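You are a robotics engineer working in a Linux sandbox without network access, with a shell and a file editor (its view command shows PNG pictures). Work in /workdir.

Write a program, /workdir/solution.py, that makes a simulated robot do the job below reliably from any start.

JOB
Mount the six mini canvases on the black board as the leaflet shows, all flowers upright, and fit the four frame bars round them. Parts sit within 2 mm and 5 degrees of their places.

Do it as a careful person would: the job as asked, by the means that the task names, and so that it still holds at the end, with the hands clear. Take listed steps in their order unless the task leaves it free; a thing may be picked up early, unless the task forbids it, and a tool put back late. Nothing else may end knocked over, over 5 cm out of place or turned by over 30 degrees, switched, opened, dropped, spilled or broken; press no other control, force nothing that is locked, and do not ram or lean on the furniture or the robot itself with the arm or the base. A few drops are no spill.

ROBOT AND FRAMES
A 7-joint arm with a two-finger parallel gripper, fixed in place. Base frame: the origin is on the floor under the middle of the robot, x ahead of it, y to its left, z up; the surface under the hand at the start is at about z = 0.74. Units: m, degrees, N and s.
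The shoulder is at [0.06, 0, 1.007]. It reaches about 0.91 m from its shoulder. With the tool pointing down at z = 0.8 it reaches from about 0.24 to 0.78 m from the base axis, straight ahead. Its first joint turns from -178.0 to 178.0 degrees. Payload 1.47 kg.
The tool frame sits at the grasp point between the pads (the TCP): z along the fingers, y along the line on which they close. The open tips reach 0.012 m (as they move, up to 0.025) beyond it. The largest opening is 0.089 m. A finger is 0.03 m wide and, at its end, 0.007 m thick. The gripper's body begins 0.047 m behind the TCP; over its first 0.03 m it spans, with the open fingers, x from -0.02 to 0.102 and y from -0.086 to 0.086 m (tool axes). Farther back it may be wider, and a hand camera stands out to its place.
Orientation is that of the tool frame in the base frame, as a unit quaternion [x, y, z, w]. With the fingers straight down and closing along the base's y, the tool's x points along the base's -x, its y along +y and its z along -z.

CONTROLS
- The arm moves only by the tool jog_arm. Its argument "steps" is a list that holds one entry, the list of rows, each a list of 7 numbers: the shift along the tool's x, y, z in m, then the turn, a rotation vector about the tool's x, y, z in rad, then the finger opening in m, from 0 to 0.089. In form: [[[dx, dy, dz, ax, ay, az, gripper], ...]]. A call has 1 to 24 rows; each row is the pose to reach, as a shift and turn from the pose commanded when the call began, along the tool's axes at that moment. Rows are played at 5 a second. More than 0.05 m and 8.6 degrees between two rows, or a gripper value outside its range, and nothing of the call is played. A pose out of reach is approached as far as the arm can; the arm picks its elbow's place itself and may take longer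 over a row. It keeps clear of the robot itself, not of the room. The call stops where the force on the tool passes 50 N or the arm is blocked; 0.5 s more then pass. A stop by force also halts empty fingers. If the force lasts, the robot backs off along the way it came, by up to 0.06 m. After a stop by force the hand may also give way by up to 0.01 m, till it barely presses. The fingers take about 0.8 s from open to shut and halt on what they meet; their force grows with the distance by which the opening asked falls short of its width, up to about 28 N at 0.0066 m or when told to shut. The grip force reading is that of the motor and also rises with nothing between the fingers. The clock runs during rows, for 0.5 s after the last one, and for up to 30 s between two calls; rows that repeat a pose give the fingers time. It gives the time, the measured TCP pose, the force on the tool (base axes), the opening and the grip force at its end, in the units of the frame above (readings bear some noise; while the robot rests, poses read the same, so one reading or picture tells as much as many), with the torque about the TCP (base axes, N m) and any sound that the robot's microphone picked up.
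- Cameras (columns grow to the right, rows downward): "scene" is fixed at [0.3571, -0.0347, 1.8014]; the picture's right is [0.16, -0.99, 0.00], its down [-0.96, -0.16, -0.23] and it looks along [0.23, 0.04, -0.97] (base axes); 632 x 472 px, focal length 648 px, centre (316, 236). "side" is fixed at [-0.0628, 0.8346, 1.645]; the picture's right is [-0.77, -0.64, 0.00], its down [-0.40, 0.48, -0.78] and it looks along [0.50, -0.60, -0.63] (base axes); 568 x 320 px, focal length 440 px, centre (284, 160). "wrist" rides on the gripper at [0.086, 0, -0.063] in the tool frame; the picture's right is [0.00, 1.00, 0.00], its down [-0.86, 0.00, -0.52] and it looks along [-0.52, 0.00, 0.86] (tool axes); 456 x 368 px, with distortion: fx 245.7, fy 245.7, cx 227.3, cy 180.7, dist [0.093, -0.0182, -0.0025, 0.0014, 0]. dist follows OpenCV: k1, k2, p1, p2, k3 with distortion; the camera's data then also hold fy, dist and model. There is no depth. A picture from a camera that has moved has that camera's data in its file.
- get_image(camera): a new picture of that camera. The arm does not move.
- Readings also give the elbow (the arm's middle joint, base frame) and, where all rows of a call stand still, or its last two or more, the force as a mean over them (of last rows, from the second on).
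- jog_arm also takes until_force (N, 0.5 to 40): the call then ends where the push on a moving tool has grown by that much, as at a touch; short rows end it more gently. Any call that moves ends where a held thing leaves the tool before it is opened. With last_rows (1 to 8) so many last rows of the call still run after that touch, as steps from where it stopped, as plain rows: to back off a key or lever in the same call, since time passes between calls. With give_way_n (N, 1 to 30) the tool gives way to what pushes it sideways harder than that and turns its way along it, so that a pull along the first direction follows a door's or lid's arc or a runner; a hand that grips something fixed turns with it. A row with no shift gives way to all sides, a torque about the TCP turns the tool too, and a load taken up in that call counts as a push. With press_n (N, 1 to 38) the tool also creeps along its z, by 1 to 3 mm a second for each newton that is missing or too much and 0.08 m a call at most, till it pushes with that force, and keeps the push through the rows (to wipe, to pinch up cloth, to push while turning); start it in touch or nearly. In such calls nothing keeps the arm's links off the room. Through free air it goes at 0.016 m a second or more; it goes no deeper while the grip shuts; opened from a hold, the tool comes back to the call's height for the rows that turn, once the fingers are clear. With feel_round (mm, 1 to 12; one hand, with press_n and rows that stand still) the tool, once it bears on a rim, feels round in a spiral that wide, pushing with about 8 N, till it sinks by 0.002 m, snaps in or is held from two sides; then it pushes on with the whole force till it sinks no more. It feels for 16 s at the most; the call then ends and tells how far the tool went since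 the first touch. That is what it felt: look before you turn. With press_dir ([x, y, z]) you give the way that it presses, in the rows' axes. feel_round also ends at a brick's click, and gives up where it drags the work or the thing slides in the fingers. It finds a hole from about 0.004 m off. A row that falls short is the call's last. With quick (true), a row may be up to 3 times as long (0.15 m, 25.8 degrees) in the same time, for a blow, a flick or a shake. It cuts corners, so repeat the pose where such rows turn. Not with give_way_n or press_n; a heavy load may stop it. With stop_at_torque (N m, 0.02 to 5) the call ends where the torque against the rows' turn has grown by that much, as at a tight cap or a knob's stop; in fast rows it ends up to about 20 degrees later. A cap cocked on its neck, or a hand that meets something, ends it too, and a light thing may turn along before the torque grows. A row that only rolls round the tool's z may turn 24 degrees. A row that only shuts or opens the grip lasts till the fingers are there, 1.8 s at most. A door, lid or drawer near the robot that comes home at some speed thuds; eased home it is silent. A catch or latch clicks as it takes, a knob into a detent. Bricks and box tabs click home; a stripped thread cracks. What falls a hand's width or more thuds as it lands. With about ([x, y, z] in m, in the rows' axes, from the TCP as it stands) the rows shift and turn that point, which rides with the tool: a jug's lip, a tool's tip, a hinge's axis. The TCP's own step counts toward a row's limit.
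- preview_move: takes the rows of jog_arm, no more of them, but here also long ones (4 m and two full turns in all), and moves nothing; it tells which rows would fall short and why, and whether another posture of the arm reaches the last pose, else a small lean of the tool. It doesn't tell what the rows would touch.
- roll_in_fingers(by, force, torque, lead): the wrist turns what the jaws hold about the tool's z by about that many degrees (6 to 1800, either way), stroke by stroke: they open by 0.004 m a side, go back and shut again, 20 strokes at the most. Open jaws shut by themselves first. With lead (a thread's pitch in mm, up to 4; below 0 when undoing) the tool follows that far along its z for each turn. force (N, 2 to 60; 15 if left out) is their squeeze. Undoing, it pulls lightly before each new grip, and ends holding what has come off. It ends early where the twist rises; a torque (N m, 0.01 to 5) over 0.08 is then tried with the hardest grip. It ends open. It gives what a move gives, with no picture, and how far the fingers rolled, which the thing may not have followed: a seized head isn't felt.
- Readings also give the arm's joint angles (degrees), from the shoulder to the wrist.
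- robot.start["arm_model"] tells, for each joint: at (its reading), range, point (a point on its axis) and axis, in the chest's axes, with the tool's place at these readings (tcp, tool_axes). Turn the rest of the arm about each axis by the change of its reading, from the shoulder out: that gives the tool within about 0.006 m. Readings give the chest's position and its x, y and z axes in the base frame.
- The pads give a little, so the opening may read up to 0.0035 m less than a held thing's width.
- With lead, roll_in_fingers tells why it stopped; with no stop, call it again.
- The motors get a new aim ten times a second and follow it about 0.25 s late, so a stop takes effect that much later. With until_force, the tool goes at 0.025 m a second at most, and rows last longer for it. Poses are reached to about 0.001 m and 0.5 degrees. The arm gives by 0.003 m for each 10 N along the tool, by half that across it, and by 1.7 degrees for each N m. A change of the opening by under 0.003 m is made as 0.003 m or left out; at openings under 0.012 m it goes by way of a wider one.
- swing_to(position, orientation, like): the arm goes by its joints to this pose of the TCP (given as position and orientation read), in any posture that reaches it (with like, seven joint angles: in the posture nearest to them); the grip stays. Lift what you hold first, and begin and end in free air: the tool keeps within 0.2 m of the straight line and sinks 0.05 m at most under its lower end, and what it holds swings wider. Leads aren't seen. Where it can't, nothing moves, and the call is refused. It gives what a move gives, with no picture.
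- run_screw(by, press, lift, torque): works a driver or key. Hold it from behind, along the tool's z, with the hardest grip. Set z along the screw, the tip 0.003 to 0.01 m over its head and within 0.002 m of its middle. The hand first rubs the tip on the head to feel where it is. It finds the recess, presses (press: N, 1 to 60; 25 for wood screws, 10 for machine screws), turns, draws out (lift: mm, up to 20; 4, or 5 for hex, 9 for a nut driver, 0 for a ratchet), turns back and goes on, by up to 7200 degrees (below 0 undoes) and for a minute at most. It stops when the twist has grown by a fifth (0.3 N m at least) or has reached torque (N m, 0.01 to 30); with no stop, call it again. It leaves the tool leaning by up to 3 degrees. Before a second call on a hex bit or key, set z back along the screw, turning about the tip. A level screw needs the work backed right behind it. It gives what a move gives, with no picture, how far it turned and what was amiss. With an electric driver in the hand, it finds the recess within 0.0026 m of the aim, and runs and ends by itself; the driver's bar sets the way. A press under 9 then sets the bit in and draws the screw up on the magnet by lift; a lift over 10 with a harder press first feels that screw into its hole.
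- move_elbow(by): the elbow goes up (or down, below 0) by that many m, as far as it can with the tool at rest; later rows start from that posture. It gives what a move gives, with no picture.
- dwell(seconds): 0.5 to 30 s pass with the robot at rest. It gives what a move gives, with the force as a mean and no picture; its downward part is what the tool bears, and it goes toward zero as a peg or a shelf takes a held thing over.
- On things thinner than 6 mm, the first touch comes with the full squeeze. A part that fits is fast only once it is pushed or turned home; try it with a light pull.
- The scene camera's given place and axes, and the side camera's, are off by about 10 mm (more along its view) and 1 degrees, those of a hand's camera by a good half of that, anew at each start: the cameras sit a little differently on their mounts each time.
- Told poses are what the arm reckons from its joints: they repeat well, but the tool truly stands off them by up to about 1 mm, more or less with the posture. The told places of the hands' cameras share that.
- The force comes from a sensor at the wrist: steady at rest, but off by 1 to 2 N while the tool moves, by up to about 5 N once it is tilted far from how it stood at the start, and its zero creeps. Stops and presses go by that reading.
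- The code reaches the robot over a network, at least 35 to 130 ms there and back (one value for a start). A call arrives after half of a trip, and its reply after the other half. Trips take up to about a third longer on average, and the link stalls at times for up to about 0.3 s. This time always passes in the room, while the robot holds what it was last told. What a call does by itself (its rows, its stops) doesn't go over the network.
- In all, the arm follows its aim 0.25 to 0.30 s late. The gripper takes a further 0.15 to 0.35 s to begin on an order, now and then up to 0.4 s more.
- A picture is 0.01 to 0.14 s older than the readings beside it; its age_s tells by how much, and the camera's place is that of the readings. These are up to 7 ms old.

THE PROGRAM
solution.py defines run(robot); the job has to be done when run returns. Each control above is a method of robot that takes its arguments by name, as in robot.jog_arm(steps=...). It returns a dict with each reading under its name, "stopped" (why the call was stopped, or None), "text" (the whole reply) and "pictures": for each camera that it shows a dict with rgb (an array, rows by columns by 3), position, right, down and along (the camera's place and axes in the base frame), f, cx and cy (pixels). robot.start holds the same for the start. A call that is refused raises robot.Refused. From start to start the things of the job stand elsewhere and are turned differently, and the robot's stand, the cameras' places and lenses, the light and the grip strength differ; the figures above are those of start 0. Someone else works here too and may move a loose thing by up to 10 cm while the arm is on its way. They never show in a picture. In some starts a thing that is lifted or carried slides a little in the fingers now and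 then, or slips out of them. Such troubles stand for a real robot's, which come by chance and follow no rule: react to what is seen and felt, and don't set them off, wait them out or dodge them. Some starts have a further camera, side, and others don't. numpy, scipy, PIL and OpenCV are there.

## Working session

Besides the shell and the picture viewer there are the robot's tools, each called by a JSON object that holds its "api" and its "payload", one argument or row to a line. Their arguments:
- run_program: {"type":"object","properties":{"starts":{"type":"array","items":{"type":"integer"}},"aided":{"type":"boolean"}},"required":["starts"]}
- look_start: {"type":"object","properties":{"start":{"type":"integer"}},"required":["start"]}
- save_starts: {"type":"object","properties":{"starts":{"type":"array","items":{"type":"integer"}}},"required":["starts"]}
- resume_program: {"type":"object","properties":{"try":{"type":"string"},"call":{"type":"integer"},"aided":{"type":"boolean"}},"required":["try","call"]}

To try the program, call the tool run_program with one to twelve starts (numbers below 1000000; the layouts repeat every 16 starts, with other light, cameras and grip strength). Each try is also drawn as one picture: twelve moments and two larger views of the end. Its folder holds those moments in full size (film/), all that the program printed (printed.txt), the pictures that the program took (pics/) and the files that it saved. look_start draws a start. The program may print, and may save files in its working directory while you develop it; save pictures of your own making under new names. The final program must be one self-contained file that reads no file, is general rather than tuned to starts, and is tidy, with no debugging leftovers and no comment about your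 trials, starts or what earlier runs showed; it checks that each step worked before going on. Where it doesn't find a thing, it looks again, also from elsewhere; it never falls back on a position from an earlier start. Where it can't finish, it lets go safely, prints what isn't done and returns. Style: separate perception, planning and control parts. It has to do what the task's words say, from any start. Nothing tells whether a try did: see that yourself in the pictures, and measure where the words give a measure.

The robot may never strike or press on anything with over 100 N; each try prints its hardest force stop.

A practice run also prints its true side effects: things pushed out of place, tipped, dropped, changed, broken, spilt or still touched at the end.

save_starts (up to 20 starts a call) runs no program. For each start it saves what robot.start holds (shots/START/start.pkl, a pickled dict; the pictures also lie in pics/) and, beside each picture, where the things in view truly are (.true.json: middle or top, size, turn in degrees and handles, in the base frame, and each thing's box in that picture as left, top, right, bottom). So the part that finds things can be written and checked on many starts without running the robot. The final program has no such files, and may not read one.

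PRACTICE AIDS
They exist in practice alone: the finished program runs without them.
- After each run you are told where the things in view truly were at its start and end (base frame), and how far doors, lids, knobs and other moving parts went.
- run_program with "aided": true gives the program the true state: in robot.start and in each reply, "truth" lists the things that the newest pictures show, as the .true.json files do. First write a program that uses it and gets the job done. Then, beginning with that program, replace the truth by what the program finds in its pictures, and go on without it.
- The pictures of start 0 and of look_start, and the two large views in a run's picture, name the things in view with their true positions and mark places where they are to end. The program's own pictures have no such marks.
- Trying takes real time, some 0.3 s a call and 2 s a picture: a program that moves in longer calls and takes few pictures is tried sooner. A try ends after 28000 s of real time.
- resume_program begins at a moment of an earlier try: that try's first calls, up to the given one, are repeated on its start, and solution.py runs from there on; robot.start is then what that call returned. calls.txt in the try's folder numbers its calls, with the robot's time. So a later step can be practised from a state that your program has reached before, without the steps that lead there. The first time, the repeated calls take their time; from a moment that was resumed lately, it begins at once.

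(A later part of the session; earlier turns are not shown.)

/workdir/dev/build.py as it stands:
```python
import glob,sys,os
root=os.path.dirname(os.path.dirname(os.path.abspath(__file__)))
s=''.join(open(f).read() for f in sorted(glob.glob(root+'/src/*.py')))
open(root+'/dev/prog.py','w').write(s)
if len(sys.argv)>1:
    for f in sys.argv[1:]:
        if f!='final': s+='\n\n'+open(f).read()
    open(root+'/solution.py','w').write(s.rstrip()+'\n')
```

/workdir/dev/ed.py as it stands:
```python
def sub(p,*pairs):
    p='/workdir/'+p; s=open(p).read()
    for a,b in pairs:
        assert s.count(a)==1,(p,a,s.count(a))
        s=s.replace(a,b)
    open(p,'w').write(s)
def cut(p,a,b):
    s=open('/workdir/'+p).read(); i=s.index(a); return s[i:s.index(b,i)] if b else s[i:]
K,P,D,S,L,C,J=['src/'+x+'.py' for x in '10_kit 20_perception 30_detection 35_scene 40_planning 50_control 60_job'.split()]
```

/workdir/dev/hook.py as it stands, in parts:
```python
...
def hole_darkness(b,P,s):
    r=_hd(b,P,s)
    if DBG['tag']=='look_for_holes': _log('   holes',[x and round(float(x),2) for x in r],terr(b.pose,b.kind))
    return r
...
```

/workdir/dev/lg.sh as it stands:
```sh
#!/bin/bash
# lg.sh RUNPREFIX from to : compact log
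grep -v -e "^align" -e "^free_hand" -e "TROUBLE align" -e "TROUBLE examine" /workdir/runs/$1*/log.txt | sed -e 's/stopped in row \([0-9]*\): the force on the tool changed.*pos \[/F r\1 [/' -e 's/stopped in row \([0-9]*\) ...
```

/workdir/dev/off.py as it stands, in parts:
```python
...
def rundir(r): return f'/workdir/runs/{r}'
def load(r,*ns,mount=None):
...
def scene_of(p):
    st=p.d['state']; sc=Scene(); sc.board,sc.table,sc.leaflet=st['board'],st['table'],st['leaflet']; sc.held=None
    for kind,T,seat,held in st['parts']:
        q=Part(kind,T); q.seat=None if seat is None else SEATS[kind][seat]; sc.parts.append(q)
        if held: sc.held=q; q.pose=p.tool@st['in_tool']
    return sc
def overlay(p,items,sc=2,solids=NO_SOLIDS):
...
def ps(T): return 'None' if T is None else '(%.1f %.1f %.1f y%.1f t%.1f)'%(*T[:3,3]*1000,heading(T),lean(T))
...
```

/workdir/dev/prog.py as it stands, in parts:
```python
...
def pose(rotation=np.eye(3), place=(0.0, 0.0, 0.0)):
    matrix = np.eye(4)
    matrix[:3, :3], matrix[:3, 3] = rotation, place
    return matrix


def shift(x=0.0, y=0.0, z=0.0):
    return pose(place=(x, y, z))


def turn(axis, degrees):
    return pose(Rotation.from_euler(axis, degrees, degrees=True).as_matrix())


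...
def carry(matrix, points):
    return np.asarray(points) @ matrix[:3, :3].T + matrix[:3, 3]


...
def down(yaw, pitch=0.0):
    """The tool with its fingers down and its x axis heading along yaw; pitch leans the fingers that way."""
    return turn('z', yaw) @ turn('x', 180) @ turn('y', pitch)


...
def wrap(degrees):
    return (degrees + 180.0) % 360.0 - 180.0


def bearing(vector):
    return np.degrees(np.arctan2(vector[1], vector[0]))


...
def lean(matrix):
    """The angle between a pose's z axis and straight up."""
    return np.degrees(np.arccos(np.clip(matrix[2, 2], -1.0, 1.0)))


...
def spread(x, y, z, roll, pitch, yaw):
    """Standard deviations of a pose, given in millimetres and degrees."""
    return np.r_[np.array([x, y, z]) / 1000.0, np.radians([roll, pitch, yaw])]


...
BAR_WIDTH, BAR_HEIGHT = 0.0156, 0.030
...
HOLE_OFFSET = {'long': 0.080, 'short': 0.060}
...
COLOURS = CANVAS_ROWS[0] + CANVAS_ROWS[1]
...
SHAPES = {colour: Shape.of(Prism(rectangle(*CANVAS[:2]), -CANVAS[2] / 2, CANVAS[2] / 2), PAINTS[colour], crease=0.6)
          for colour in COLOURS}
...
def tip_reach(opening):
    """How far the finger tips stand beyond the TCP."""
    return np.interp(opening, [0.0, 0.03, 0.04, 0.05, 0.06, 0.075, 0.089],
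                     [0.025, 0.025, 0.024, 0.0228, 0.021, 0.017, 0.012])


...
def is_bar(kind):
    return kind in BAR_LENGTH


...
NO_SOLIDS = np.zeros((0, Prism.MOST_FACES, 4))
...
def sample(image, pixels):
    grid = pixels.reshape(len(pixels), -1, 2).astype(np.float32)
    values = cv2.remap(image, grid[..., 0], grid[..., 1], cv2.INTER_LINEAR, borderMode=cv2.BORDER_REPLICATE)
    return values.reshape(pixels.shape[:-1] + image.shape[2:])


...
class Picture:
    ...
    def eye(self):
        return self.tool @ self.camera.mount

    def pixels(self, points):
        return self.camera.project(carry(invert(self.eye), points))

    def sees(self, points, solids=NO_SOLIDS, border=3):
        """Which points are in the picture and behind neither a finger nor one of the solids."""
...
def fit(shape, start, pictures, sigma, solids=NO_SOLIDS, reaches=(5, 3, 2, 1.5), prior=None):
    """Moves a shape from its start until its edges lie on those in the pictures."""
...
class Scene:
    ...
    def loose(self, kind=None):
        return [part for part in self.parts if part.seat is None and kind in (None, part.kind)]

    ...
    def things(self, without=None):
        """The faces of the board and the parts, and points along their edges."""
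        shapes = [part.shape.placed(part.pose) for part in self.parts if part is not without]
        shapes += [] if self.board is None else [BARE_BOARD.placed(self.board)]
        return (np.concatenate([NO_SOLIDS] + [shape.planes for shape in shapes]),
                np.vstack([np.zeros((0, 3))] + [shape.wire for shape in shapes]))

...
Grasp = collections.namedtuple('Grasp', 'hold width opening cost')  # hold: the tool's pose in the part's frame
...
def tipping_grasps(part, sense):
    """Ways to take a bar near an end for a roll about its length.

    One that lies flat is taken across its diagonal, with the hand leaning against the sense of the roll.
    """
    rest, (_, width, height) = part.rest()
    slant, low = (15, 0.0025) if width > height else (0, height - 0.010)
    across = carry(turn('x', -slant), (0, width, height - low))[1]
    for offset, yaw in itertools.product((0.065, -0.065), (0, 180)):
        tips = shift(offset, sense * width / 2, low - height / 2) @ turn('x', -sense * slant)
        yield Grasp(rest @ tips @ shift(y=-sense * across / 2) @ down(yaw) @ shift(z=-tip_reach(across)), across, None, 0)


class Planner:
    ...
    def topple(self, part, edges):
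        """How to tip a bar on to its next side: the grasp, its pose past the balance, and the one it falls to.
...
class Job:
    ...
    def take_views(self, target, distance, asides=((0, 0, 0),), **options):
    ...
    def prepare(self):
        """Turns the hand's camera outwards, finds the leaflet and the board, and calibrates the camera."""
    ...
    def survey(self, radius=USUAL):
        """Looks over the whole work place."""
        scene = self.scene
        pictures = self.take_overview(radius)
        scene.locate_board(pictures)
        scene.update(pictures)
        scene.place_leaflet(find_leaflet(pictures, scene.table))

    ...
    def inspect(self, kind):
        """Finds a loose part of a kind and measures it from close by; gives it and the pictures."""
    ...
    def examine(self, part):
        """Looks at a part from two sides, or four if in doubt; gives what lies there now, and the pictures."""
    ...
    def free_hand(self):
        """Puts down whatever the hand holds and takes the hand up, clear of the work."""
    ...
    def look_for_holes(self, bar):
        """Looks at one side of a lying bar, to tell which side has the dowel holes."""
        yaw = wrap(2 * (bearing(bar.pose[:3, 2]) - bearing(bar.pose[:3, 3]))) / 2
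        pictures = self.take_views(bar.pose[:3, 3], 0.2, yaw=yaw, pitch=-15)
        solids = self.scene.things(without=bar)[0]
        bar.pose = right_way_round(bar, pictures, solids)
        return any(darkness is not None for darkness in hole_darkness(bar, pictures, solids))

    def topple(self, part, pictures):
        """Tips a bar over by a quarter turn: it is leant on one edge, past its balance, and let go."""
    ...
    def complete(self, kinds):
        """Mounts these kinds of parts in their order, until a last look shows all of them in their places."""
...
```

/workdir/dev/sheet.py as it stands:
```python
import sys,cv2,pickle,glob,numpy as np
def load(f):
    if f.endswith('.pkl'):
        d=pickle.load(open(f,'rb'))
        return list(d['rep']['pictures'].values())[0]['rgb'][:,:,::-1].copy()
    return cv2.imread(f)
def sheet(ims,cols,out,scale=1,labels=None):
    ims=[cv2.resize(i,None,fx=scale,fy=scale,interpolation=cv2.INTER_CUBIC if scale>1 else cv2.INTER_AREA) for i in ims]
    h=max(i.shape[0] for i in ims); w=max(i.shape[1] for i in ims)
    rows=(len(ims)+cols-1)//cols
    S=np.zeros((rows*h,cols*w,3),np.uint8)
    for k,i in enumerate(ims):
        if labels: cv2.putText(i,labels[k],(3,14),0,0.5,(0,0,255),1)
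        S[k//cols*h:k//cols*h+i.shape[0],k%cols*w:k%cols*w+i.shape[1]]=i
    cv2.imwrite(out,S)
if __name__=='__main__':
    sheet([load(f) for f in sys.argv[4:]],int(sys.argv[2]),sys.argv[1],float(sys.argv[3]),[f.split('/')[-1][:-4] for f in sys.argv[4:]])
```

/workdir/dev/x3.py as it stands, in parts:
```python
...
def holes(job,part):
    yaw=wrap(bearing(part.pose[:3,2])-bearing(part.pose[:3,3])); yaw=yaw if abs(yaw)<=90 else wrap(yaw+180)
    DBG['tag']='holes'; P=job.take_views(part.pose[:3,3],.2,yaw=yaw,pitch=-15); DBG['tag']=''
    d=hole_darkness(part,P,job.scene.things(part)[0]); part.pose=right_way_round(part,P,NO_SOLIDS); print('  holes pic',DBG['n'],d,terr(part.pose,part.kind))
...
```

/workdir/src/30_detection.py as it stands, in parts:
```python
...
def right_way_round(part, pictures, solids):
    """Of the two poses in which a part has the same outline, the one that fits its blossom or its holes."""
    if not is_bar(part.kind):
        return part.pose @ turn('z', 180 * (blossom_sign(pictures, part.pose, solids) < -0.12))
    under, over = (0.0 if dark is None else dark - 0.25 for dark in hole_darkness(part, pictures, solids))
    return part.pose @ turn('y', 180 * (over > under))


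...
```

```bash
cd /workdir; dev/lg.sh 016_start6 55; cat runs/016_start6/printed.txt | head -30; echo ------; dev/lg.sh 016_start4 55; cat runs/016_start4/printed.txt | head -30
```

```text
inspect call 240 pic 55 long
examine call 240 pic 55 long
 -> long(643.6 -253.8 760.0 y-173.2 t0.4) s0.99 [ 0.6 0.2 -1. -0.2 0.4]
topple call 244 pic 57 long
pick call 258 pic 64 long
 -> long(643.5 -253.8 760.2 y-173.2 t0.4) s0.99 [ 0.5 0.2 -0.8 -0.2 0.4] open 31.6 w 16.0 pitch 0 cost 0.0 j [-58. 38. 37. 99. -28. 53. -16.]
 stop 278 F r8 [529.6 353.9 784.2] [-0.3 0.2 -0.1]
examine call 282 pic 65 long
swing from [-134. 40. 134. 149. -56. 32. 40.]
topple call 293 pic 69 long
look_for_holes call 307 pic 76 long
 holes [None, None] [ 0.3 -0.3 -0.4 -179.4 1.6]
 holes [None, None] [ 0.3 -0.3 -0.4 -179.4 1.6]
examine call 324 pic 84 long
park call 329 pic 86 long
pick call 329 pic 86 long
 -> long(592.4 327.8 753.7 y-45.4 t89.9) s0.86 [ 0.4 -0.2 -0.3 -179.4 -0.1] open 46.0 w 29.9 pitch 8 cost 0.5 j [ 3. 50. 47. 89. -49. 62. -70.]
set_down call 344 pic 87
 stop 347 stopped in row 10: the force on the tool changed by as much as was asked; the commanded po [486. 103.2 776.5] [-0.4 0.7 -0.5]
examine call 350 pic 87 long
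0 long tilt 0 at (583.2 317.0 753.4 y138.0 t90.0) | 1 long tilt 92 at (592.2 328.0 753.6 y-45.4 t90.0)
Traceback (most recent call last):
  File "solution.py", line 1907, in run
    e=terr(part.pose,part.kind); t0=lean(part.pose)
           ^^^^^^^^^
AttributeError: 'NoneType' object has no attribute 'pose'
------
pick call 222 pic 55 yellow
 -> yellow(555.2 290.1 752.4 y-90.0 t0.5) s1.00 [ 0.2 0.1 -0.6 0. 0.5] open 65.5 w 49.9 pitch 0 cost 0.0 j [ 4. 37. 31. 101. -25. 49. 46.]
insert call 235 pic 56
 held sup 1.00 [ 0.31 0.71 -4.2 ] [0.38 0.03 0.05] [ 0.2 0.4 -0.4 -0.2 -0.3]
 board sup 0.96 [0.22 0.5 0.61] [-0.05 -0.03 -0.1 ]
 held sup 1.00 [ 0.02 -0.02 -0.02] [-0.06 -0. -0.05] [ 0.2 -0. -0.4 -0.2 0.3]
 board sup 0.95 [ 0.14 0.23 -0.03] [ 0.02 -0.01 0.01]
 held sup 1.00 [-0.03 0.1 0.03] [0.27 0.02 0.06] [ 0.6 0.7 -0.7 0.4 0.1]
 board sup 0.98 [-0.2 -0.04 -0.28] [ 0.01 0. -0.07]
 at release [0.41 0.23 0.73] F [ 0.4 -0.4 3. ]
 board sup 0.92 [ 0.01 -0.24 0.61] [0.04 0.06 0.15]
 confirm yellow True [ 0.2 -0.2 0.7] [-0. -0.2 0.1] [ 0.3 0.2 0.5 -0.1 0.2]
check_board call 253 pic 60
find_board_again call 253 pic 60
 board sup 0.96 [-0.07 -0.58 -0.35] [-0.15 -0.1 0.02]
 board sup 0.95 [ 0.19 0.21 -0.18] [-0.08 -0.03 0.1 ]
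 confirm blue True [ 0.2 -0.5 0.8] [ 0.2 1.3 -0. ] [ 0.2 -0.7 -0.1 -0.2 1.2]
 confirm teal True [-0.6 0.1 0.4] [0.3 0.7 0.1] [ 0.4 -0.3 -0.3 -0. 0.6]
 confirm green True [-0.3 0. 0.3] [ 0.4 -0.2 -0.1] [ 0.7 -0.8 -0.3 -0.2 0.4]
 confirm pink True [-0.5 -0.7 0. ] [-1. 1. 0.2] [-0.2 -0.8 -0.6 0.1 1.4]
 confirm orange True [0.1 0.1 0.2] [-0.5 1.2 0.1] [ 0.4 -0.3 -0.3 -0.1 1.3]
 confirm yellow True [ 0. -0.2 0.3] [-0.4 0.5 0.1] [ 0.3 0. -0.1 -0.1 0.7]
inspect call 262 pic 64 long
examine call 262 pic 64 long
 -> long(605.7 -172.1 760.0 y176.1 t0.3) s1.00 [ 0.7 -0.1 -1. 0.1 0.3]
topple call 266 pic 66 long
pick call 280 pic 73 long
 -> long(605.6 -172.2 760.1 y176.2 t0.7) s1.00 [ 0.6 -0.2 -0.9 0.2 0.7] open 31.6 w 16.0 pitch 1 cost 0.0 j [-52. 25. 35. 118. -20. 44. -2.]
 stop 294 F r7 [471.8 283.4 784.1] [-0.1 -0.6 -0.1]
examine call 298 pic 74 long
topple call 302 pic 76 long
look_for_holes call 316 pic 83 long
 holes [0.47, None] [-0.1 -0.1 -1.2 0.1 0.6]
 holes [0.47, None] [-0.1 -0.1 -1.2 0.1 0.6]
pick call 319 pic 84 long
 -> long(536.0 296.1 753.3 y178.0 t90.8) s0.89 [ 0. 0.1 -0.7 0. 0.8] open 48.4 w 31.6 pitch 16 cost 0.0 j [-11. 44. 41. 100. -19. 40. 36.]
 stop 335 F r8 [469.8 270.6 776.1] [-0.2 -0.9 0.6]
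examine call 339 pic 85 long
swing from [-168. 6. 173. 120. -176. -31. 164.]
topple call 347 pic 87 long
pick call 361 pic 94 long
 -> long(529.7 243.0 760.7 y-36.1 t0.3) s0.98 [ 0.7 -0. -0.3 -0.1 0.3] open 31.6 w 16.0 pitch 0 cost 0.0 j [ -8. 33. 34. 105. -24. 49. 73.]
 stop 382 F r8 [478.5 416.6 783.5] [-0.2 -0.4 0.5]
examine call 386 pic 95 long
swing from [-27. -33. 29. 152. 37. 22. -27.]
topple call 393 pic 97 long
look_for_holes call 407 pic 104 long
 holes [None, None] [ 0.5 0.1 -0.3 179.6 -0.7]
 holes [None, None] [ 0.5 0.1 -0.3 179.6 -0.7]
examine call 424 pic 112 long
park call 429 pic 114 long
pick call 429 pic 114 long
 -> long(540.5 384.2 752.9 y-52.5 t89.4) s0.93 [ 0.5 0.2 -1.1 179.5 -0.6] open 46.0 w 30.0 pitch 1 cost 0.0 j [ 4. 53. 52. 88. -46. 61. -59.]
set_down call 444 pic 115
 stop 446 LEFT r22 [349.5 -33.1 800.4] [-0.1 -0.5 0. ]
 TROUBLE set_down the arm fell short (stopped in row 22: the held thing left the tool)
 TROUBLE park the arm fell short (stopped in row 22: the held thing left the tool)
 TROUBLE topple the arm fell short (stopped in row 22: the held thing left the tool)
examine call 448 pic 115 long
Trying again: the blue canvas is no longer where it was.
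0 long tilt 0 at (535.1 292.6 753.4 y180.0 t90.0) | 1 long tilt 91 at (529.8 245.0 760.6 y-36.0 t0.0)
2 long tilt 0 at (527.8 373.6 753.4 y132.0 t90.0) | T the arm fell short (stopped in row 22: the held thing left the tool)
Traceback (most recent call last):
  File "solution.py", line 1907, in run
    e=terr(part.pose,part.kind); t0=lean(part.pose)
           ^^^^^^^^^
AttributeError: 'NoneType' object has no attribute 'pose'
```

```bash
cd /workdir; cat src/30_detection.py; cat dev/off.py
```

```text
# ======================================================================================
# Perception: finding things
# ======================================================================================

RESTING = spread(20, 20, 8, 8, 8, 20)
ON_TABLE = spread(20, 20, 0.7, 0.15, 0.15, 10)
FREE = spread(30, 30, 15, 2, 2, 10)
BETWEEN_PADS = spread(4, 1, 2, 0.3, 3, 1)
ON_BLOCK = spread(2, 2, 3, 3, 3, 2)
ON_DOWELS = spread(0.7, 1, 3, 0.3, 2, 1)
SURE = 0.86


class Plan:
    """A picture redrawn as seen from straight above, true for things at one height."""

    def __init__(self, picture, height, cell, radius=0.42):
        eye = picture.eye
        drop = eye[2, 3] - height
        self.cell, self.height, self.picture = cell, height, picture
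        middle = eye[:2, 3] + eye[:2, 2] * drop / max(-eye[2, 2], 0.3)
        steps = np.arange(-1, 1, cell / min(radius, 1.2 * drop)) * min(radius, 1.2 * drop)
        self.points = np.stack(np.broadcast_arrays(middle[0] + steps, middle[1] + steps[:, None], height), -1)
        self.hsv = to_hsv(sample(picture.rgb, picture.pixels(self.points)))
        coarse = self.points[::3, ::3]
        seen = picture.sees(coarse.reshape(-1, 3)).reshape(coarse.shape[:2])
        self.seen = np.kron(seen, np.ones((3, 3), np.float32))[:len(steps), :len(steps)]

    def stamp(self, half_size, yaw, draw):
        """A filter kernel: draw(x, y) gives its values in the frame of a thing turned by yaw."""
        steps = np.arange(-round(half_size / self.cell), round(half_size / self.cell) + 1) * self.cell
        x, y = np.meshgrid(steps, steps)
        c, s = np.cos(np.radians(yaw)), np.sin(np.radians(yaw))
        return draw(c * x + s * y, c * y - s * x).astype(np.float32)

    def search(self, evidence, half_size, yaws, draw, count, least, spacing):
        """The best places for a pattern, as (score, pose); what isn't in sight counts as nothing."""
        evidence = (evidence * self.seen).astype(np.float32)
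        scores = []
        for yaw in yaws:
            kernel = self.stamp(half_size, yaw, draw)
            kernel = np.where(kernel > 0, kernel / kernel[kernel > 0].sum(), kernel / -kernel[kernel < 0].sum())
            scores.append(cv2.filter2D(evidence, -1, kernel, borderType=cv2.BORDER_CONSTANT))
        turned, best = np.argmax(scores, 0), np.max(scores, 0)
        found = []
        while len(found) < count and best.max() > least:
            cell = np.unravel_index(np.argmax(best), best.shape)
            place = shift(*self.points[cell]) @ turn('z', yaws[turned[cell]])
            found.append((best[cell], place))
            best[(np.abs(carry(invert(place), self.points)[..., :2]) < spacing).all(-1)] = -1
        return found


def within(x, y, length, width):
    return (np.abs(x) < length / 2) & (np.abs(y) < width / 2)


def at_height(place, eye, height):
    """A pose slid along the line of sight to another height."""
    ray = place[:3, 3] - eye[:3, 3]
    return shift(*ray * (height - place[2, 3]) / ray[2]) @ place


def paint_share(pictures, points, paint, solids=NO_SOLIDS, least_seen=0.4):
    """How well the points show a paint in the picture that shows it best."""
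    shares = [0.0]
    for picture in pictures:
        seen = picture.sees(points, solids)
        if seen.mean() > least_seen:
            shares.append(likeness(sample(picture.hsv, picture.pixels(points[seen])[None]), paint).mean())
    return max(shares)


def board_pattern(x, y):
    bright = np.any([within(x - cx, y - cy, 0.022, 0.042) for cx, cy in CELLS.values()], 0)
    covered = np.any([within(x - cx, y - cy, 0.052, 0.072) for cx, cy in CELLS.values()], 0)
    around = within(x, y, SLAB[0] + 0.03, SLAB[1] + 0.03) & ~within(x, y, SLAB[0] + 0.008, SLAB[1] + 0.008)
    return 1.0 * (within(x, y, 0.206, 0.180) & ~covered) - bright - 0.6 * around


def find_board(pictures, shape, table, sigma, solids=NO_SOLIDS, like=0.0):
    """The board's pose; of its two like ways round, the one with a heading nearest to `like`."""
    fits = []
    for picture in pictures:
        plan = Plan(picture, table + SLAB[2] + 0.006, 0.003)
        bright = np.percentile(plan.hsv[..., 2][plan.seen > 0], 85)
        dark = ramp(plan.hsv[..., 2] / bright, 0.65, 0.42) * ramp(plan.hsv[..., 1], 0.45, 0.25)
        for _, place in plan.search(dark, 0.18, np.arange(0, 180, 4), board_pattern, 2, 0.2, (0.04, 0.04)):
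            place = at_height(place, picture.eye, table + SLAB[2])
            if abs(wrap(heading(place) - like)) > 90:
                place = place @ turn('z', 180)
            steps = steps_of(range(-8, 9, 2), range(-8, 9, 2), yaw=range(-4, 5))
            start = sweep(shape, place, steps, [picture], solids)[0][0]
            fits.append(fit(shape, start, [picture], sigma, solids, reaches=(8, 5, 3, 2, 1.5)))
    return best_of(found for found in fits if found.support > 0.55)


def canvas_pattern(x, y):
    face = within(x, y, 0.046, 0.066) & ~within(x, y, 0.020, 0.034)
    return 1.0 * face - (within(x, y, 0.076, 0.096) & ~within(x, y, 0.060, 0.080))


def blossom_sign(pictures, place, solids):
    """Above 0 if the blossom lies on the +y half of a canvas, below 0 if on the other.

    The white crest is compared with the paint beyond and beside it, so that glare cancels out.
    """
    def patch(x, y, width):
        return lattice(x + np.linspace(-0.5, 0.5, 8) * width, y + np.linspace(-0.002, 0.002, 4), [CANVAS[2] / 2])

    patches = np.array([patch(0, 0.016, 0.014), patch(0, 0.026, 0.014), patch(-0.0195, 0.015, 0.003),
                        patch(0.0195, 0.015, 0.003)])
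    points = carry(place, np.concatenate([patches, patches * [1, -1, 1]]))
    sign = 0.0
    for picture in pictures:
        if picture.sees(points.reshape(-1, 3), solids).mean() > 0.85:
            white = np.median(sample(picture.rgb, picture.pixels(points)).min(2), 1).reshape(2, 4)
            contrast = white[:, 0] - white[:, 1:].mean(1)
            sign += contrast[0] - contrast[1]
    return sign


def find_canvas(colour, pictures, table, solids, hints=()):
    """The canvas of one colour, lying flat or leaning on something; or None."""
    shape, paint = SHAPES[colour], PAINTS[colour]
    face = lattice(np.linspace(-0.022, 0.022, 8), np.linspace(-0.032, 0.032, 10), [CANVAS[2] / 2])

    def best_fit(starts):
        fits = [fit(shape, start, pictures, RESTING, solids) for start in starts]
        return best_of(found for found in fits if found.support > 0.5 and found.pose[2, 3] > table + 0.003
                       and paint_share(pictures, carry(found.pose, face), paint, solids) > 0.25)

    best, guesses = best_fit(hints), []
    for picture in pictures if best.support < SURE else ():
        plan = Plan(picture, table + MAT + CANVAS[2] - 0.003, 0.002)
        matches = plan.search(likeness(plan.hsv, paint), 0.062, np.arange(0, 180, 10), canvas_pattern,
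                              2, 0.2, (0.02, 0.02))
        guesses += [(score, place, picture) for score, place in matches]
    guesses.sort(key=lambda guess: -guess[0])
    steps = steps_of(np.arange(-6, 7, 1.5), np.arange(-6, 7, 1.5), (-4, 0, 4), yaw=np.arange(-7.5, 8, 2.5))
    leaning = [turn(axis, angle) for axis in 'xy' for angle in (-33, -22, -11, 11, 22, 33)]
    for tilts in ([np.eye(4)], leaning):
        if best.support >= SURE:
            break
        swept = []
        for (_, place, picture), height, tilt in itertools.product(guesses[:3], (0.017, 0.029, 0.041), tilts):
            top = at_height(place, picture.eye, table + height) @ tilt
            places, evidence = sweep(shape, top @ shift(z=-CANVAS[2] / 2), steps, pictures, solids)
            swept.append((evidence[0], places[0]))
        swept.sort(key=lambda entry: -entry[0])
        best = best_of([best, best_fit(distinct([place for _, place in swept], 10))])
    return None if best.pose is None else Part(colour, best.pose, best.support)


def bar_pattern(x, y):
    return 1.0 * within(x, y, 0.19, 0.012) - (within(x, y, 0.29, 0.05) & ~within(x, y, 0.25, 0.028))


def identify_bar(start, pictures, solids):
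    """Fits each kind of bar, mitred either way, along the line of a pose; gives pairs of kind and fit."""
    options = []
    for kind, flip in itertools.product(BAR_LENGTH, (0, 180)):
        places, evidence = sweep(SHAPES[kind], start @ turn('z', flip), steps_of(np.arange(-45, 46, 1.0)),
                                 pictures, solids, lambda points: np.abs(points[:, 0]) > 0.085)
        options.append((evidence[0], kind, places[0]))
    return [(kind, fit(SHAPES[kind], place, pictures, RESTING, solids, (4, 2, 1.5)))
            for _, kind, place in sorted(options, key=lambda option: -option[0])[:3]]


def bar_fits(line, picture, pictures, table, solids):
    """Fits bars to a streak of wood seen in one picture: standing or lying first, then leaning."""
    fits = []
    steps = steps_of(y=np.arange(-10, 11, 1.25), z=(-4, 0, 4), pitch=range(-12, 13, 4), yaw=np.arange(-3, 3.1, 0.6))
    for rolls in ((0, 90), (22, 45, 68, -22, -45, -68)):
        swept = {}
        for roll, top in itertools.product(rolls, (0.021, 0.033, 0.045, 0.057)):
            rolled = turn('x', roll)
            half = np.abs(rolled[2, 1:3]) @ (BAR_WIDTH, BAR_HEIGHT) / 2
            if top > 2 * half - 0.002:
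                start = at_height(line, picture.eye, table + top) @ shift(z=-half) @ rolled
                places, evidence = sweep(SHAPES['short'], start, (steps.reshape(-1, 3) @ rolled[:3, :3]).reshape(-1, 6),
                                         pictures, solids, lambda points: np.abs(points[:, 0]) < 0.075)
                swept[evidence[0]] = places[0]
        for start in distinct([swept[evidence] for evidence in sorted(swept, reverse=True)], 3):
            start = fit(SHAPES['short'], start, pictures, spread(0.1, 10, 10, 8, 8, 8), solids, (3, 2)).pose
            fits += identify_bar(start, pictures, solids)
            if max(found.support for _, found in fits) >= SURE:
                return fits
        if len(pictures) > 4:
            break
    return fits


def is_plausible_bar(kind, found, pictures, table, solids):
    lowest = carry(found.pose, SHAPES[kind].wire)[:, 2].min()
    upper = found.pose[:3, 3] + np.outer(np.linspace(-0.08, 0.08, 30), found.pose[:3, 0]) + [0, 0, 0.008]
    return (found.support > 0.5 and table - 0.004 < lowest < table + 0.05
            and paint_share(pictures, upper, PAINTS['bar'], solids) > 0.5)


def find_bars(pictures, table, solids, known):
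    """Fits bars to the streaks of wood in the pictures, apart from those at the known poses."""
    fits, lines, settled = [], [], list(known)
    for picture in pictures:
        plan = Plan(picture, table + MAT + BAR_HEIGHT - 0.004, 0.0025)
        wood = likeness(plan.hsv, PAINTS['bar'])
        if (wood * plan.seen).sum() > 100:
            bright = np.percentile(plan.hsv[..., 2][wood * plan.seen > 0.5], 85)
            wood = wood * ramp(plan.hsv[..., 2] / bright, 0.25, 0.8)
            lines += [(score, place, picture) for score, place in
                      plan.search(wood, 0.148, np.arange(0, 180, 3), bar_pattern, 6, 0.3, (0.12, 0.014))]
    for _, line, picture in sorted(lines, key=lambda entry: -entry[0]):
        tips = carry(line, [(-0.05, 0, 0), (0.05, 0, 0)])
        if any((np.abs(carry(invert(place), tips)) < (0.13, 0.014, 0.03)).all() for place in settled):
            continue
        new = bar_fits(line, picture, pictures, table, solids)
        settled += [found.pose for _, found in new if found.support > 0.8]
        fits += new
    return fits


def hole_darkness(bar, pictures, solids):
    """For the bar's -z and +z face: how dark it is at the dowel holes, or None if it wasn't seen."""
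    ring = np.array([(0, 0, 0), (-0.009, 0, 0), (0.009, 0, 0)])
    signs = []
    for face in (-1, 1):
        darkness = []
        for picture, end in itertools.product(pictures, (-1, 1)):
            points = carry(bar.pose, ring + (end * HOLE_OFFSET[bar.kind], 0, face * BAR_HEIGHT / 2))
            sight = picture.eye[:3, 3] - points[0]
            width = face * sight @ bar.pose[:3, 2] * 0.007 * picture.camera.focal[0] / (sight @ sight)
            if width > 4.3 and picture.sees(points, solids).all():
                value = sample(picture.hsv, picture.pixels(points)[None])[0, :, 2]
                darkness.append(1 - value[0] / value[1:].min())
        signs.append(np.mean(darkness) if darkness else None)
    return signs


def right_way_round(part, pictures, solids):
    """Of the two poses in which a part has the same outline, the one that fits its blossom or its holes."""
    if not is_bar(part.kind):
        return part.pose @ turn('z', 180 * (blossom_sign(pictures, part.pose, solids) < -0.12))
    under, over = (0.0 if dark is None else dark - 0.25 for dark in hole_darkness(part, pictures, solids))
    return part.pose @ turn('y', 180 * (over > under))


def find_held(part, picture):
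    """Fits a part in the fingers, where it may have slid or swung between the pads."""
    in_tool = invert(picture.tool) @ part.pose
    pads = picture.tool @ shift(z=tip_reach(picture.opening) - 0.005)
    shape = part.shape.placed(invert(pads) @ picture.tool @ in_tool)
    steps = steps_of(np.arange(-16, 17, 2), z=np.arange(-4, 13, 2), pitch=np.arange(-21, 22, 3))
    found = track(shape, pads, [picture], BETWEEN_PADS, NO_SOLIDS, steps)
    return found._replace(pose=found.pose @ invert(pads) @ part.pose)


def mat_edge_pattern(x, y):
    return 1.0 * within(x - 0.05, y, 0.094, 0.08) - within(x + 0.03, y, 0.054, 0.08)


def find_mat_edges(pictures, table):
    """Clear stretches along the edges of the mats, as poses on top of them with x pointing inwards."""
    edges = []
    for picture in pictures:
        plan = Plan(picture, table + MAT, 0.004)
        mat = likeness(plan.hsv, PAINTS['mat']) * ramp(plan.hsv[..., 1], 0.45, 0.35)
        bare = likeness(plan.hsv, PAINTS['table'])
        edges += [place for _, place in
                  plan.search(mat - bare, 0.11, np.arange(0, 360, 6), mat_edge_pattern, 16, 1.6, (0.03, 0.025))]
    return edges


def find_leaflet(pictures, table):
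    """The middle of the leaflet's front foot edge (x along it, y towards its back), or None.

    That edge is the longest straight line with bare table before it and white paper behind.
    """
    foot = [np.zeros((0, 2))]
    for picture in pictures:
        plan = Plan(picture, table + 0.002, 0.003)
        seen = plan.seen > 0
        bright = np.percentile(plan.hsv[..., 2][seen], 60)
        paper = seen & (plan.hsv[..., 1] < 0.16) & (plan.hsv[..., 2] > 0.75 * bright)
        paper &= likeness(plan.hsv, PAINTS['mat']) < 0.5
        bare = seen & (likeness(plan.hsv, PAINTS['table']) > 0.5) & ~paper
        foot.append(plan.points[paper & np.roll(bare, 3, 1) & np.roll(bare, 6, 1) & ~np.roll(paper, 2, 1)][:, :2])
    foot = np.vstack(foot)
    best = (0.26, None)
    for yaw in np.arange(-130.0, -50.0, 0.5):
        local = foot @ turn('z', yaw)[:2, :2]
        cells = np.unique(np.round(local / 0.008), axis=0) * 0.008
        for front, count in zip(*np.unique(cells[:, 1], return_counts=True)):
            if count * 0.008 > best[0]:
                middle = np.median(cells[cells[:, 1] == front, 0])
                best = (count * 0.008, turn('z', yaw) @ shift(middle, front, table))
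    return best[1]


from prog import *
import pickle,glob,time,sys
from sheet import sheet
np.set_printoptions(precision=2,suppress=True,linewidth=170)
def rundir(r): return f'/workdir/runs/{r}'
def load(r,*ns,mount=None):
    out=[]; cam=None; R=rundir(r); fs=sorted(glob.glob(R+'/p*.pkl'))
    last=pickle.load(open(fs[-1],'rb'))
    for n in ns:
        d=pickle.load(open(glob.glob(f'{R}/p{n:03d}_*.pkl')[0],'rb'))
        if cam is None:
            cam=Camera(d['shot'],d['tool']); cam.mount=last['mount'] if mount is None else d['mount']; cam.balance=d['balance']; cam.mount_doubt=.003
        p=Picture(d['shot'],cam,d['tool'],d['opening']); p.truth=d['truth']; p.d=d; p.n=n; out.append(p)
    return out
def scene_of(p):
    st=p.d['state']; sc=Scene(); sc.board,sc.table,sc.leaflet=st['board'],st['table'],st['leaflet']; sc.held=None
    for kind,T,seat,held in st['parts']:
        q=Part(kind,T); q.seat=None if seat is None else SEATS[kind][seat]; sc.parts.append(q)
        if held: sc.held=q; q.pose=p.tool@st['in_tool']
    return sc
def overlay(p,items,sc=2,solids=NO_SOLIDS):
    im=cv2.resize(np.clip(p.rgb[:,:,::-1]*255,0,255).astype(np.uint8),None,fx=sc,fy=sc,interpolation=cv2.INTER_CUBIC)
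    for it in items:
        shape,T=it[:2]; so=it[2] if len(it)>2 else solids
        m=match_edges(p,shape,T,so,2.0); e=edge_errors(p.camera,invert(p.eye)@T,m)
        for px,t,er in zip(m[0].pixels,m[2],e):
            ok=t*ramp(abs(er),1.8,.7)>.5
            cv2.polylines(im,[((px+.5)*sc*16-8).astype(np.int32)],False,(0,255,0) if ok else (0,0,255),1,cv2.LINE_AA,4)
    cv2.putText(im,str(p.n),(3,14),0,.5,(0,0,255),1)
    return im
def items_of(sc): return [(q.shape,q.pose,sc.things(without=q)[0]) for q in sc.loose()]+([] if sc.board is None else [(sc.board_shape(),sc.board,sc.loose_solids())])
def terr(T,name,truth,sym=360):
    c=[t for t in truth or [] if t['name'].startswith(name) and 'yaw' in t and 'towel' not in t['name']]
    if not c: return None
    t=min(c,key=lambda t:np.linalg.norm(T[:3,3]-t['centre']))
    return np.r_[(T[:3,3]-t['centre'])*1000,(heading(T)-t['yaw']+sym/2)%sym-sym/2,lean(T)-t['tilt']].round(1)
def ps(T): return 'None' if T is None else '(%.1f %.1f %.1f y%.1f t%.1f)'%(*T[:3,3]*1000,heading(T),lean(T))
if __name__=='__main__':
    # off.py RUN cols scale o|n pics...
    r,cols,scale,ov=sys.argv[1],int(sys.argv[2]),float(sys.argv[3]),sys.argv[4]
    P=load(r,*map(int,sys.argv[5:]))
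    sheet([overlay(p,items_of(scene_of(p)) if ov=='o' else [],scale) for p in P],cols,'/workdir/view/a.png')
```

```bash
cd /workdir/dev; cat > t10.py <<'E'
from off import *
ims=[]
for r,n in (('016_start6',76),('016_start4',104),('016_start4',83)):
    p=load(r,n)[0]; sc=scene_of(p)
    bar=min([q for q in sc.loose() if q.kind=='long'],key=lambda q:q.pose[2,3])
    solids=sc.things(without=bar)[0]
    print(r,n,ps(bar.pose),p.eye[:3,3])
    for face in (-1,1):
        for end in (-1,1):
            ring = np.array([(0, 0, 0), (-0.009, 0, 0), (0.009, 0, 0)])
            points = carry(bar.pose, ring + (end * HOLE_OFFSET[bar.kind], 0, face * BAR_HEIGHT / 2))
            sight = p.eye[:3, 3] - points[0]
            width = face * sight @ bar.pose[:3, 2] * 0.007 * p.camera.focal[0] / (sight @ sight)
            print(face,end,round(width,2),p.sees(points,solids),p.pixels(points[0][None]))
    ims.append(overlay(p,[],1.5))
sheet(ims,3,'/workdir/view/a.png')
E
python3 build.py; python3 t10.py
```

```text
016_start6 76 (592.3 327.7 753.6 y-45.4 t91.6) [0.67 0.4  0.92]
-1 -1 -4.17 [ True  True  True] [[130.79 176.13]]
-1 1 -4.16 [ True  True  True] [[322.73 176.21]]
1 -1 3.58 [ True  True  True] [[121.36 143.75]]
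1 1 3.57 [ True  True  True] [[332.27 143.87]]
016_start4 104 (540.5 384.1 753.7 y-52.4 t89.3) [0.63 0.45 0.92]
-1 -1 -4.43 [ True  True  True] [[131.32 173.93]]
-1 1 -4.4 [ True  True  True] [[322.21 175.94]]
1 -1 3.94 [ True  True  True] [[121.67 142.48]]
1 1 3.9 [ True  True  True] [[332.73 144.83]]
016_start4 83 (535.9 295.9 752.8 y178.1 t90.6) [0.54 0.43 0.9 ]
-1 -1 4.79 [ True  True  True] [[335.12 147.59]]
-1 1 4.88 [ True  True  True] [[123.13 143.88]]
1 -1 -5.04 [ True  True  True] [[322.81 175.33]]
1 1 -5.12 [ True  True  True] [[133.87 172.1 ]]
```

View /workdir/view/a.png

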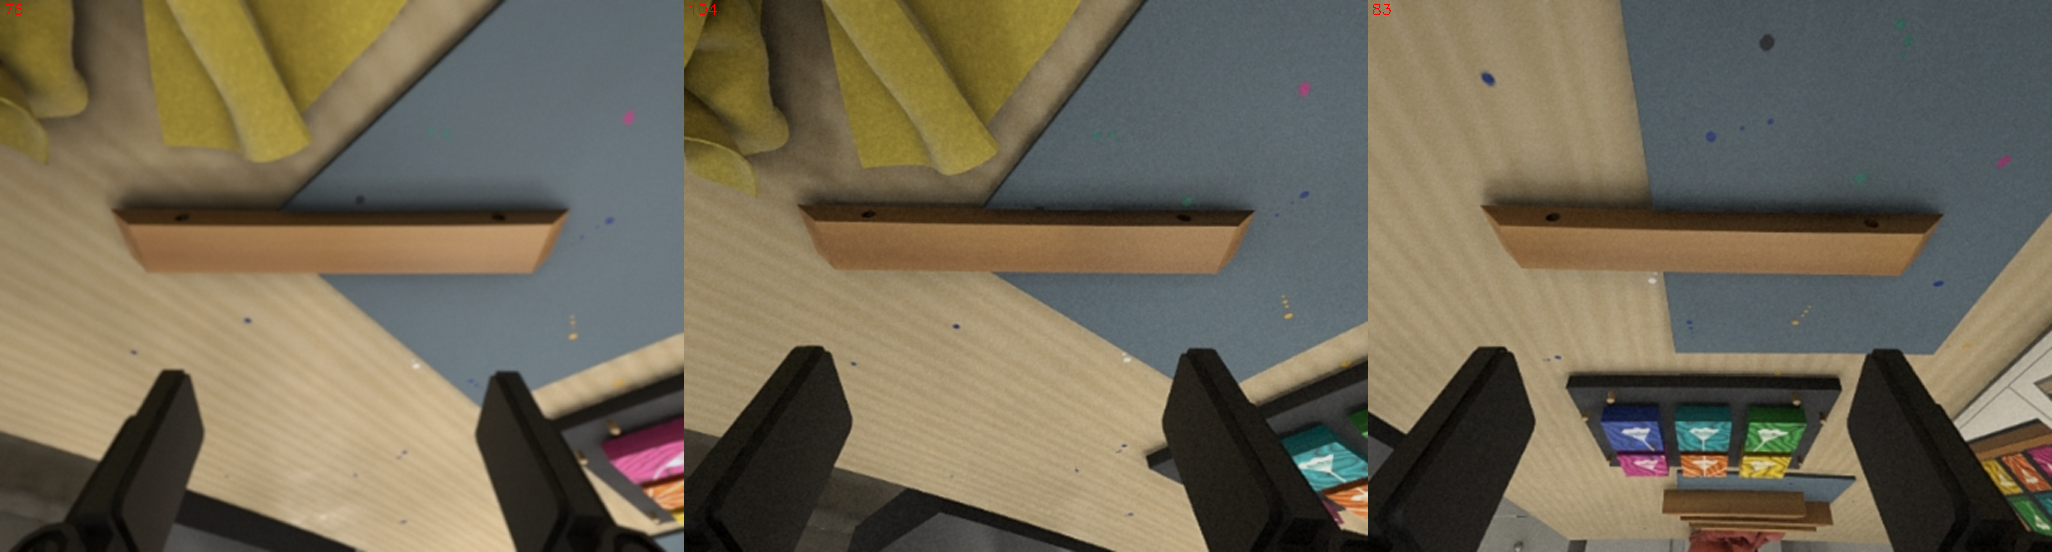

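```bash
cd /workdir/dev; cat > t11.py <<'E'
from off import *
import os
rows=[]
for r in sorted(os.listdir('/workdir/runs')):
    if r[:3] not in('014','015','016','013'): continue
    for f in sorted(glob.glob(rundir(r)+'/p*.pkl')):
        tag=f.split('_')[-1]
        if not any(t in f for t in('examine','holes','pick')): continue
        d=pickle.load(open(f,'rb'))
        if not d['truth'] or d['state'] is None: continue
        ly=[t for t in d['truth'] if t['name'].startswith(('long','short')) and 80<t.get('tilt',0)<100]
        if not ly: continue
        n=int(os.path.basename(f)[1:4]); p=load(r,n)[0]; sc=scene_of(p)
        for t in ly:
            kind=t['name'].split()[0]
            best=None
            for s in (90,-90):
                T=shift(*t['centre'])@turn('z',t['yaw'])@turn('x',s)
                ft=fit(SHAPES[kind],T,[p],spread(2,2,1,1,1,1),NO_SOLIDS)
                if best is None or ft.support>best.support: best=ft
            if best.support<.75: continue
            T=best.pose
            for face in (-1,1):
                for end in (-1,1):
                    ring = np.array([(0, 0, 0), (-0.009, 0, 0), (0.009, 0, 0)])
                    points = carry(T, ring + (end * HOLE_OFFSET[kind], 0, face * BAR_HEIGHT / 2))
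                    sight = p.eye[:3, 3] - points[0]
                    width = face * sight @ T[:3, 2] * 0.007 * p.camera.focal[0] / (sight @ sight)
                    if width>2 and p.sees(points,NO_SOLIDS).all():
                        v = sample(p.hsv, p.pixels(points)[None])[0, :, 2]
                        rows.append((face,round(width,1),round(float(1-v[0]/v[1:].min()),2),r,n,round(best.support,2)))
for x in sorted(rows): print(*x)
E
python3 t11.py | awk '{print}' | column -c 200
```

```text
bash: column: command not found
```

```bash
cd /workdir/dev; python3 t11.py > /tmp/o.txt; wc -l /tmp/o.txt; awk '{printf "%s/%s/%s ", $1,$2,$3}' /tmp/o.txt | fold -w 220
```

```text
43 /tmp/o.txt
-1/2.0/0.24 -1/2.0/0.39 -1/2.0/0.41 -1/2.2/0.05 -1/2.2/0.23 -1/2.2/0.39 -1/2.2/0.48 -1/2.5/0.36 -1/2.7/0.18 -1/2.8/0.05 -1/2.8/0.12 -1/3.8/0.52 -1/3.8/0.56 -1/3.9/0.64 -1/3.9/0.67 -1/4.8/0.42 -1/4.9/0.64 1/2.0/0.03 1/2.1
/-0.03 1/2.1/-0.03 1/2.2/-0.03 1/2.2/-0.02 1/2.3/-0.04 1/2.6/-0.12 1/2.7/0.01 1/2.8/0.01 1/3.5/-0.07 1/5.0/-0.03 1/5.0/-0.02 1/5.0/-0.02 1/5.0/-0.02 1/5.0/-0.01 1/5.0/-0.01 1/5.0/-0.01 1/5.0/-0.01 1/5.0/-0.01 1/5.0/-0.01
 1/5.0/-0.0 1/5.0/-0.0 1/5.0/-0.0 1/5.0/-0.0 1/5.0/0.0 1/5.0/-0.0 
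```

```bash
cd /workdir/dev; cat > e.py <<'E'
from ed import *
sub(J,('''        """Looks at one side of a lying bar, to tell which side has the dowel holes."""
        yaw = wrap(2 * (bearing(bar.pose[:3, 2]) - bearing(bar.pose[:3, 3]))) / 2
        pictures = self.take_views(bar.pose[:3, 3], 0.2, yaw=yaw, pitch=-15)
        solids = self.scene.things(without=bar)[0]
        bar.pose = right_way_round(bar, pictures, solids)
        return any(darkness is not None for darkness in hole_darkness(bar, pictures, solids))
''','''        """Looks at a lying bar's far side, or else its near side, for the dowel holes; says whether it saw one."""
        middle, solids = bar.pose[:3, 3], self.scene.things(without=bar)[0]
        yaw = wrap(2 * (bearing(bar.pose[:3, 2]) - bearing(middle))) / 2
        for pitch, back in ((-15, 0.0), (40, 0.07)):
            aside = carry(turn('z', bearing(middle) + yaw), (-back, 0, 0))
            pictures = self.take_views(middle, 0.17, [aside], yaw=yaw, pitch=pitch)
            if any(darkness is not None for darkness in hole_darkness(bar, pictures, solids)):
                bar.pose = right_way_round(bar, pictures, solids)
                return True
        return False
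'''))
sub(D,('width > 4.3','width > 3.6'))
sub(L,('''        yield Grasp(rest @ tips @ shift(y=-sense * across / 2) @ down(yaw) @ shift(z=-tip_reach(across)), across, None, 0)
''','''        hold = rest @ tips @ shift(y=-sense * across / 2) @ down(yaw) @ shift(z=-tip_reach(across))
        yield Grasp(hold, across, None, 0)
'''))
E
python3 e.py
cat > x4.py <<'E'
def run(robot):
    job=Job(robot); job.prepare(); job.survey(); sc=job.scene; job.complete(COLOURS)
    where=None
    for n in range(16):
        try:
            job.planner.variety=3.
            kind='short' if n//8 else 'long'
            odd=[p for p in sc.loose() if is_bar(p.kind) and not p.is_upright]
            near=[p for p in sc.loose(kind) if p.pose[1,3]>0]
            part=None
            if odd or near: part,P=job.examine((odd or near)[0])
            if part is None: part,P=job.inspect(kind)
            t0=lean(part.pose)
            print(n,part.kind,'%.0f'%t0,'(%.0f %.0f)'%tuple(part.pose[:2,3]*1e3),end=' | ')
            if t0<45:
                job.look_for_holes=lambda p:True
                try: job.topple(part,P)
                finally: del job.look_for_holes
            else: job.topple(part,P)
        except Trouble as e: print('T',str(e)[-30:],end=' | '); job.free_hand()
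E
python3 build.py hook.py x4.py
```

```text
(no output)
```

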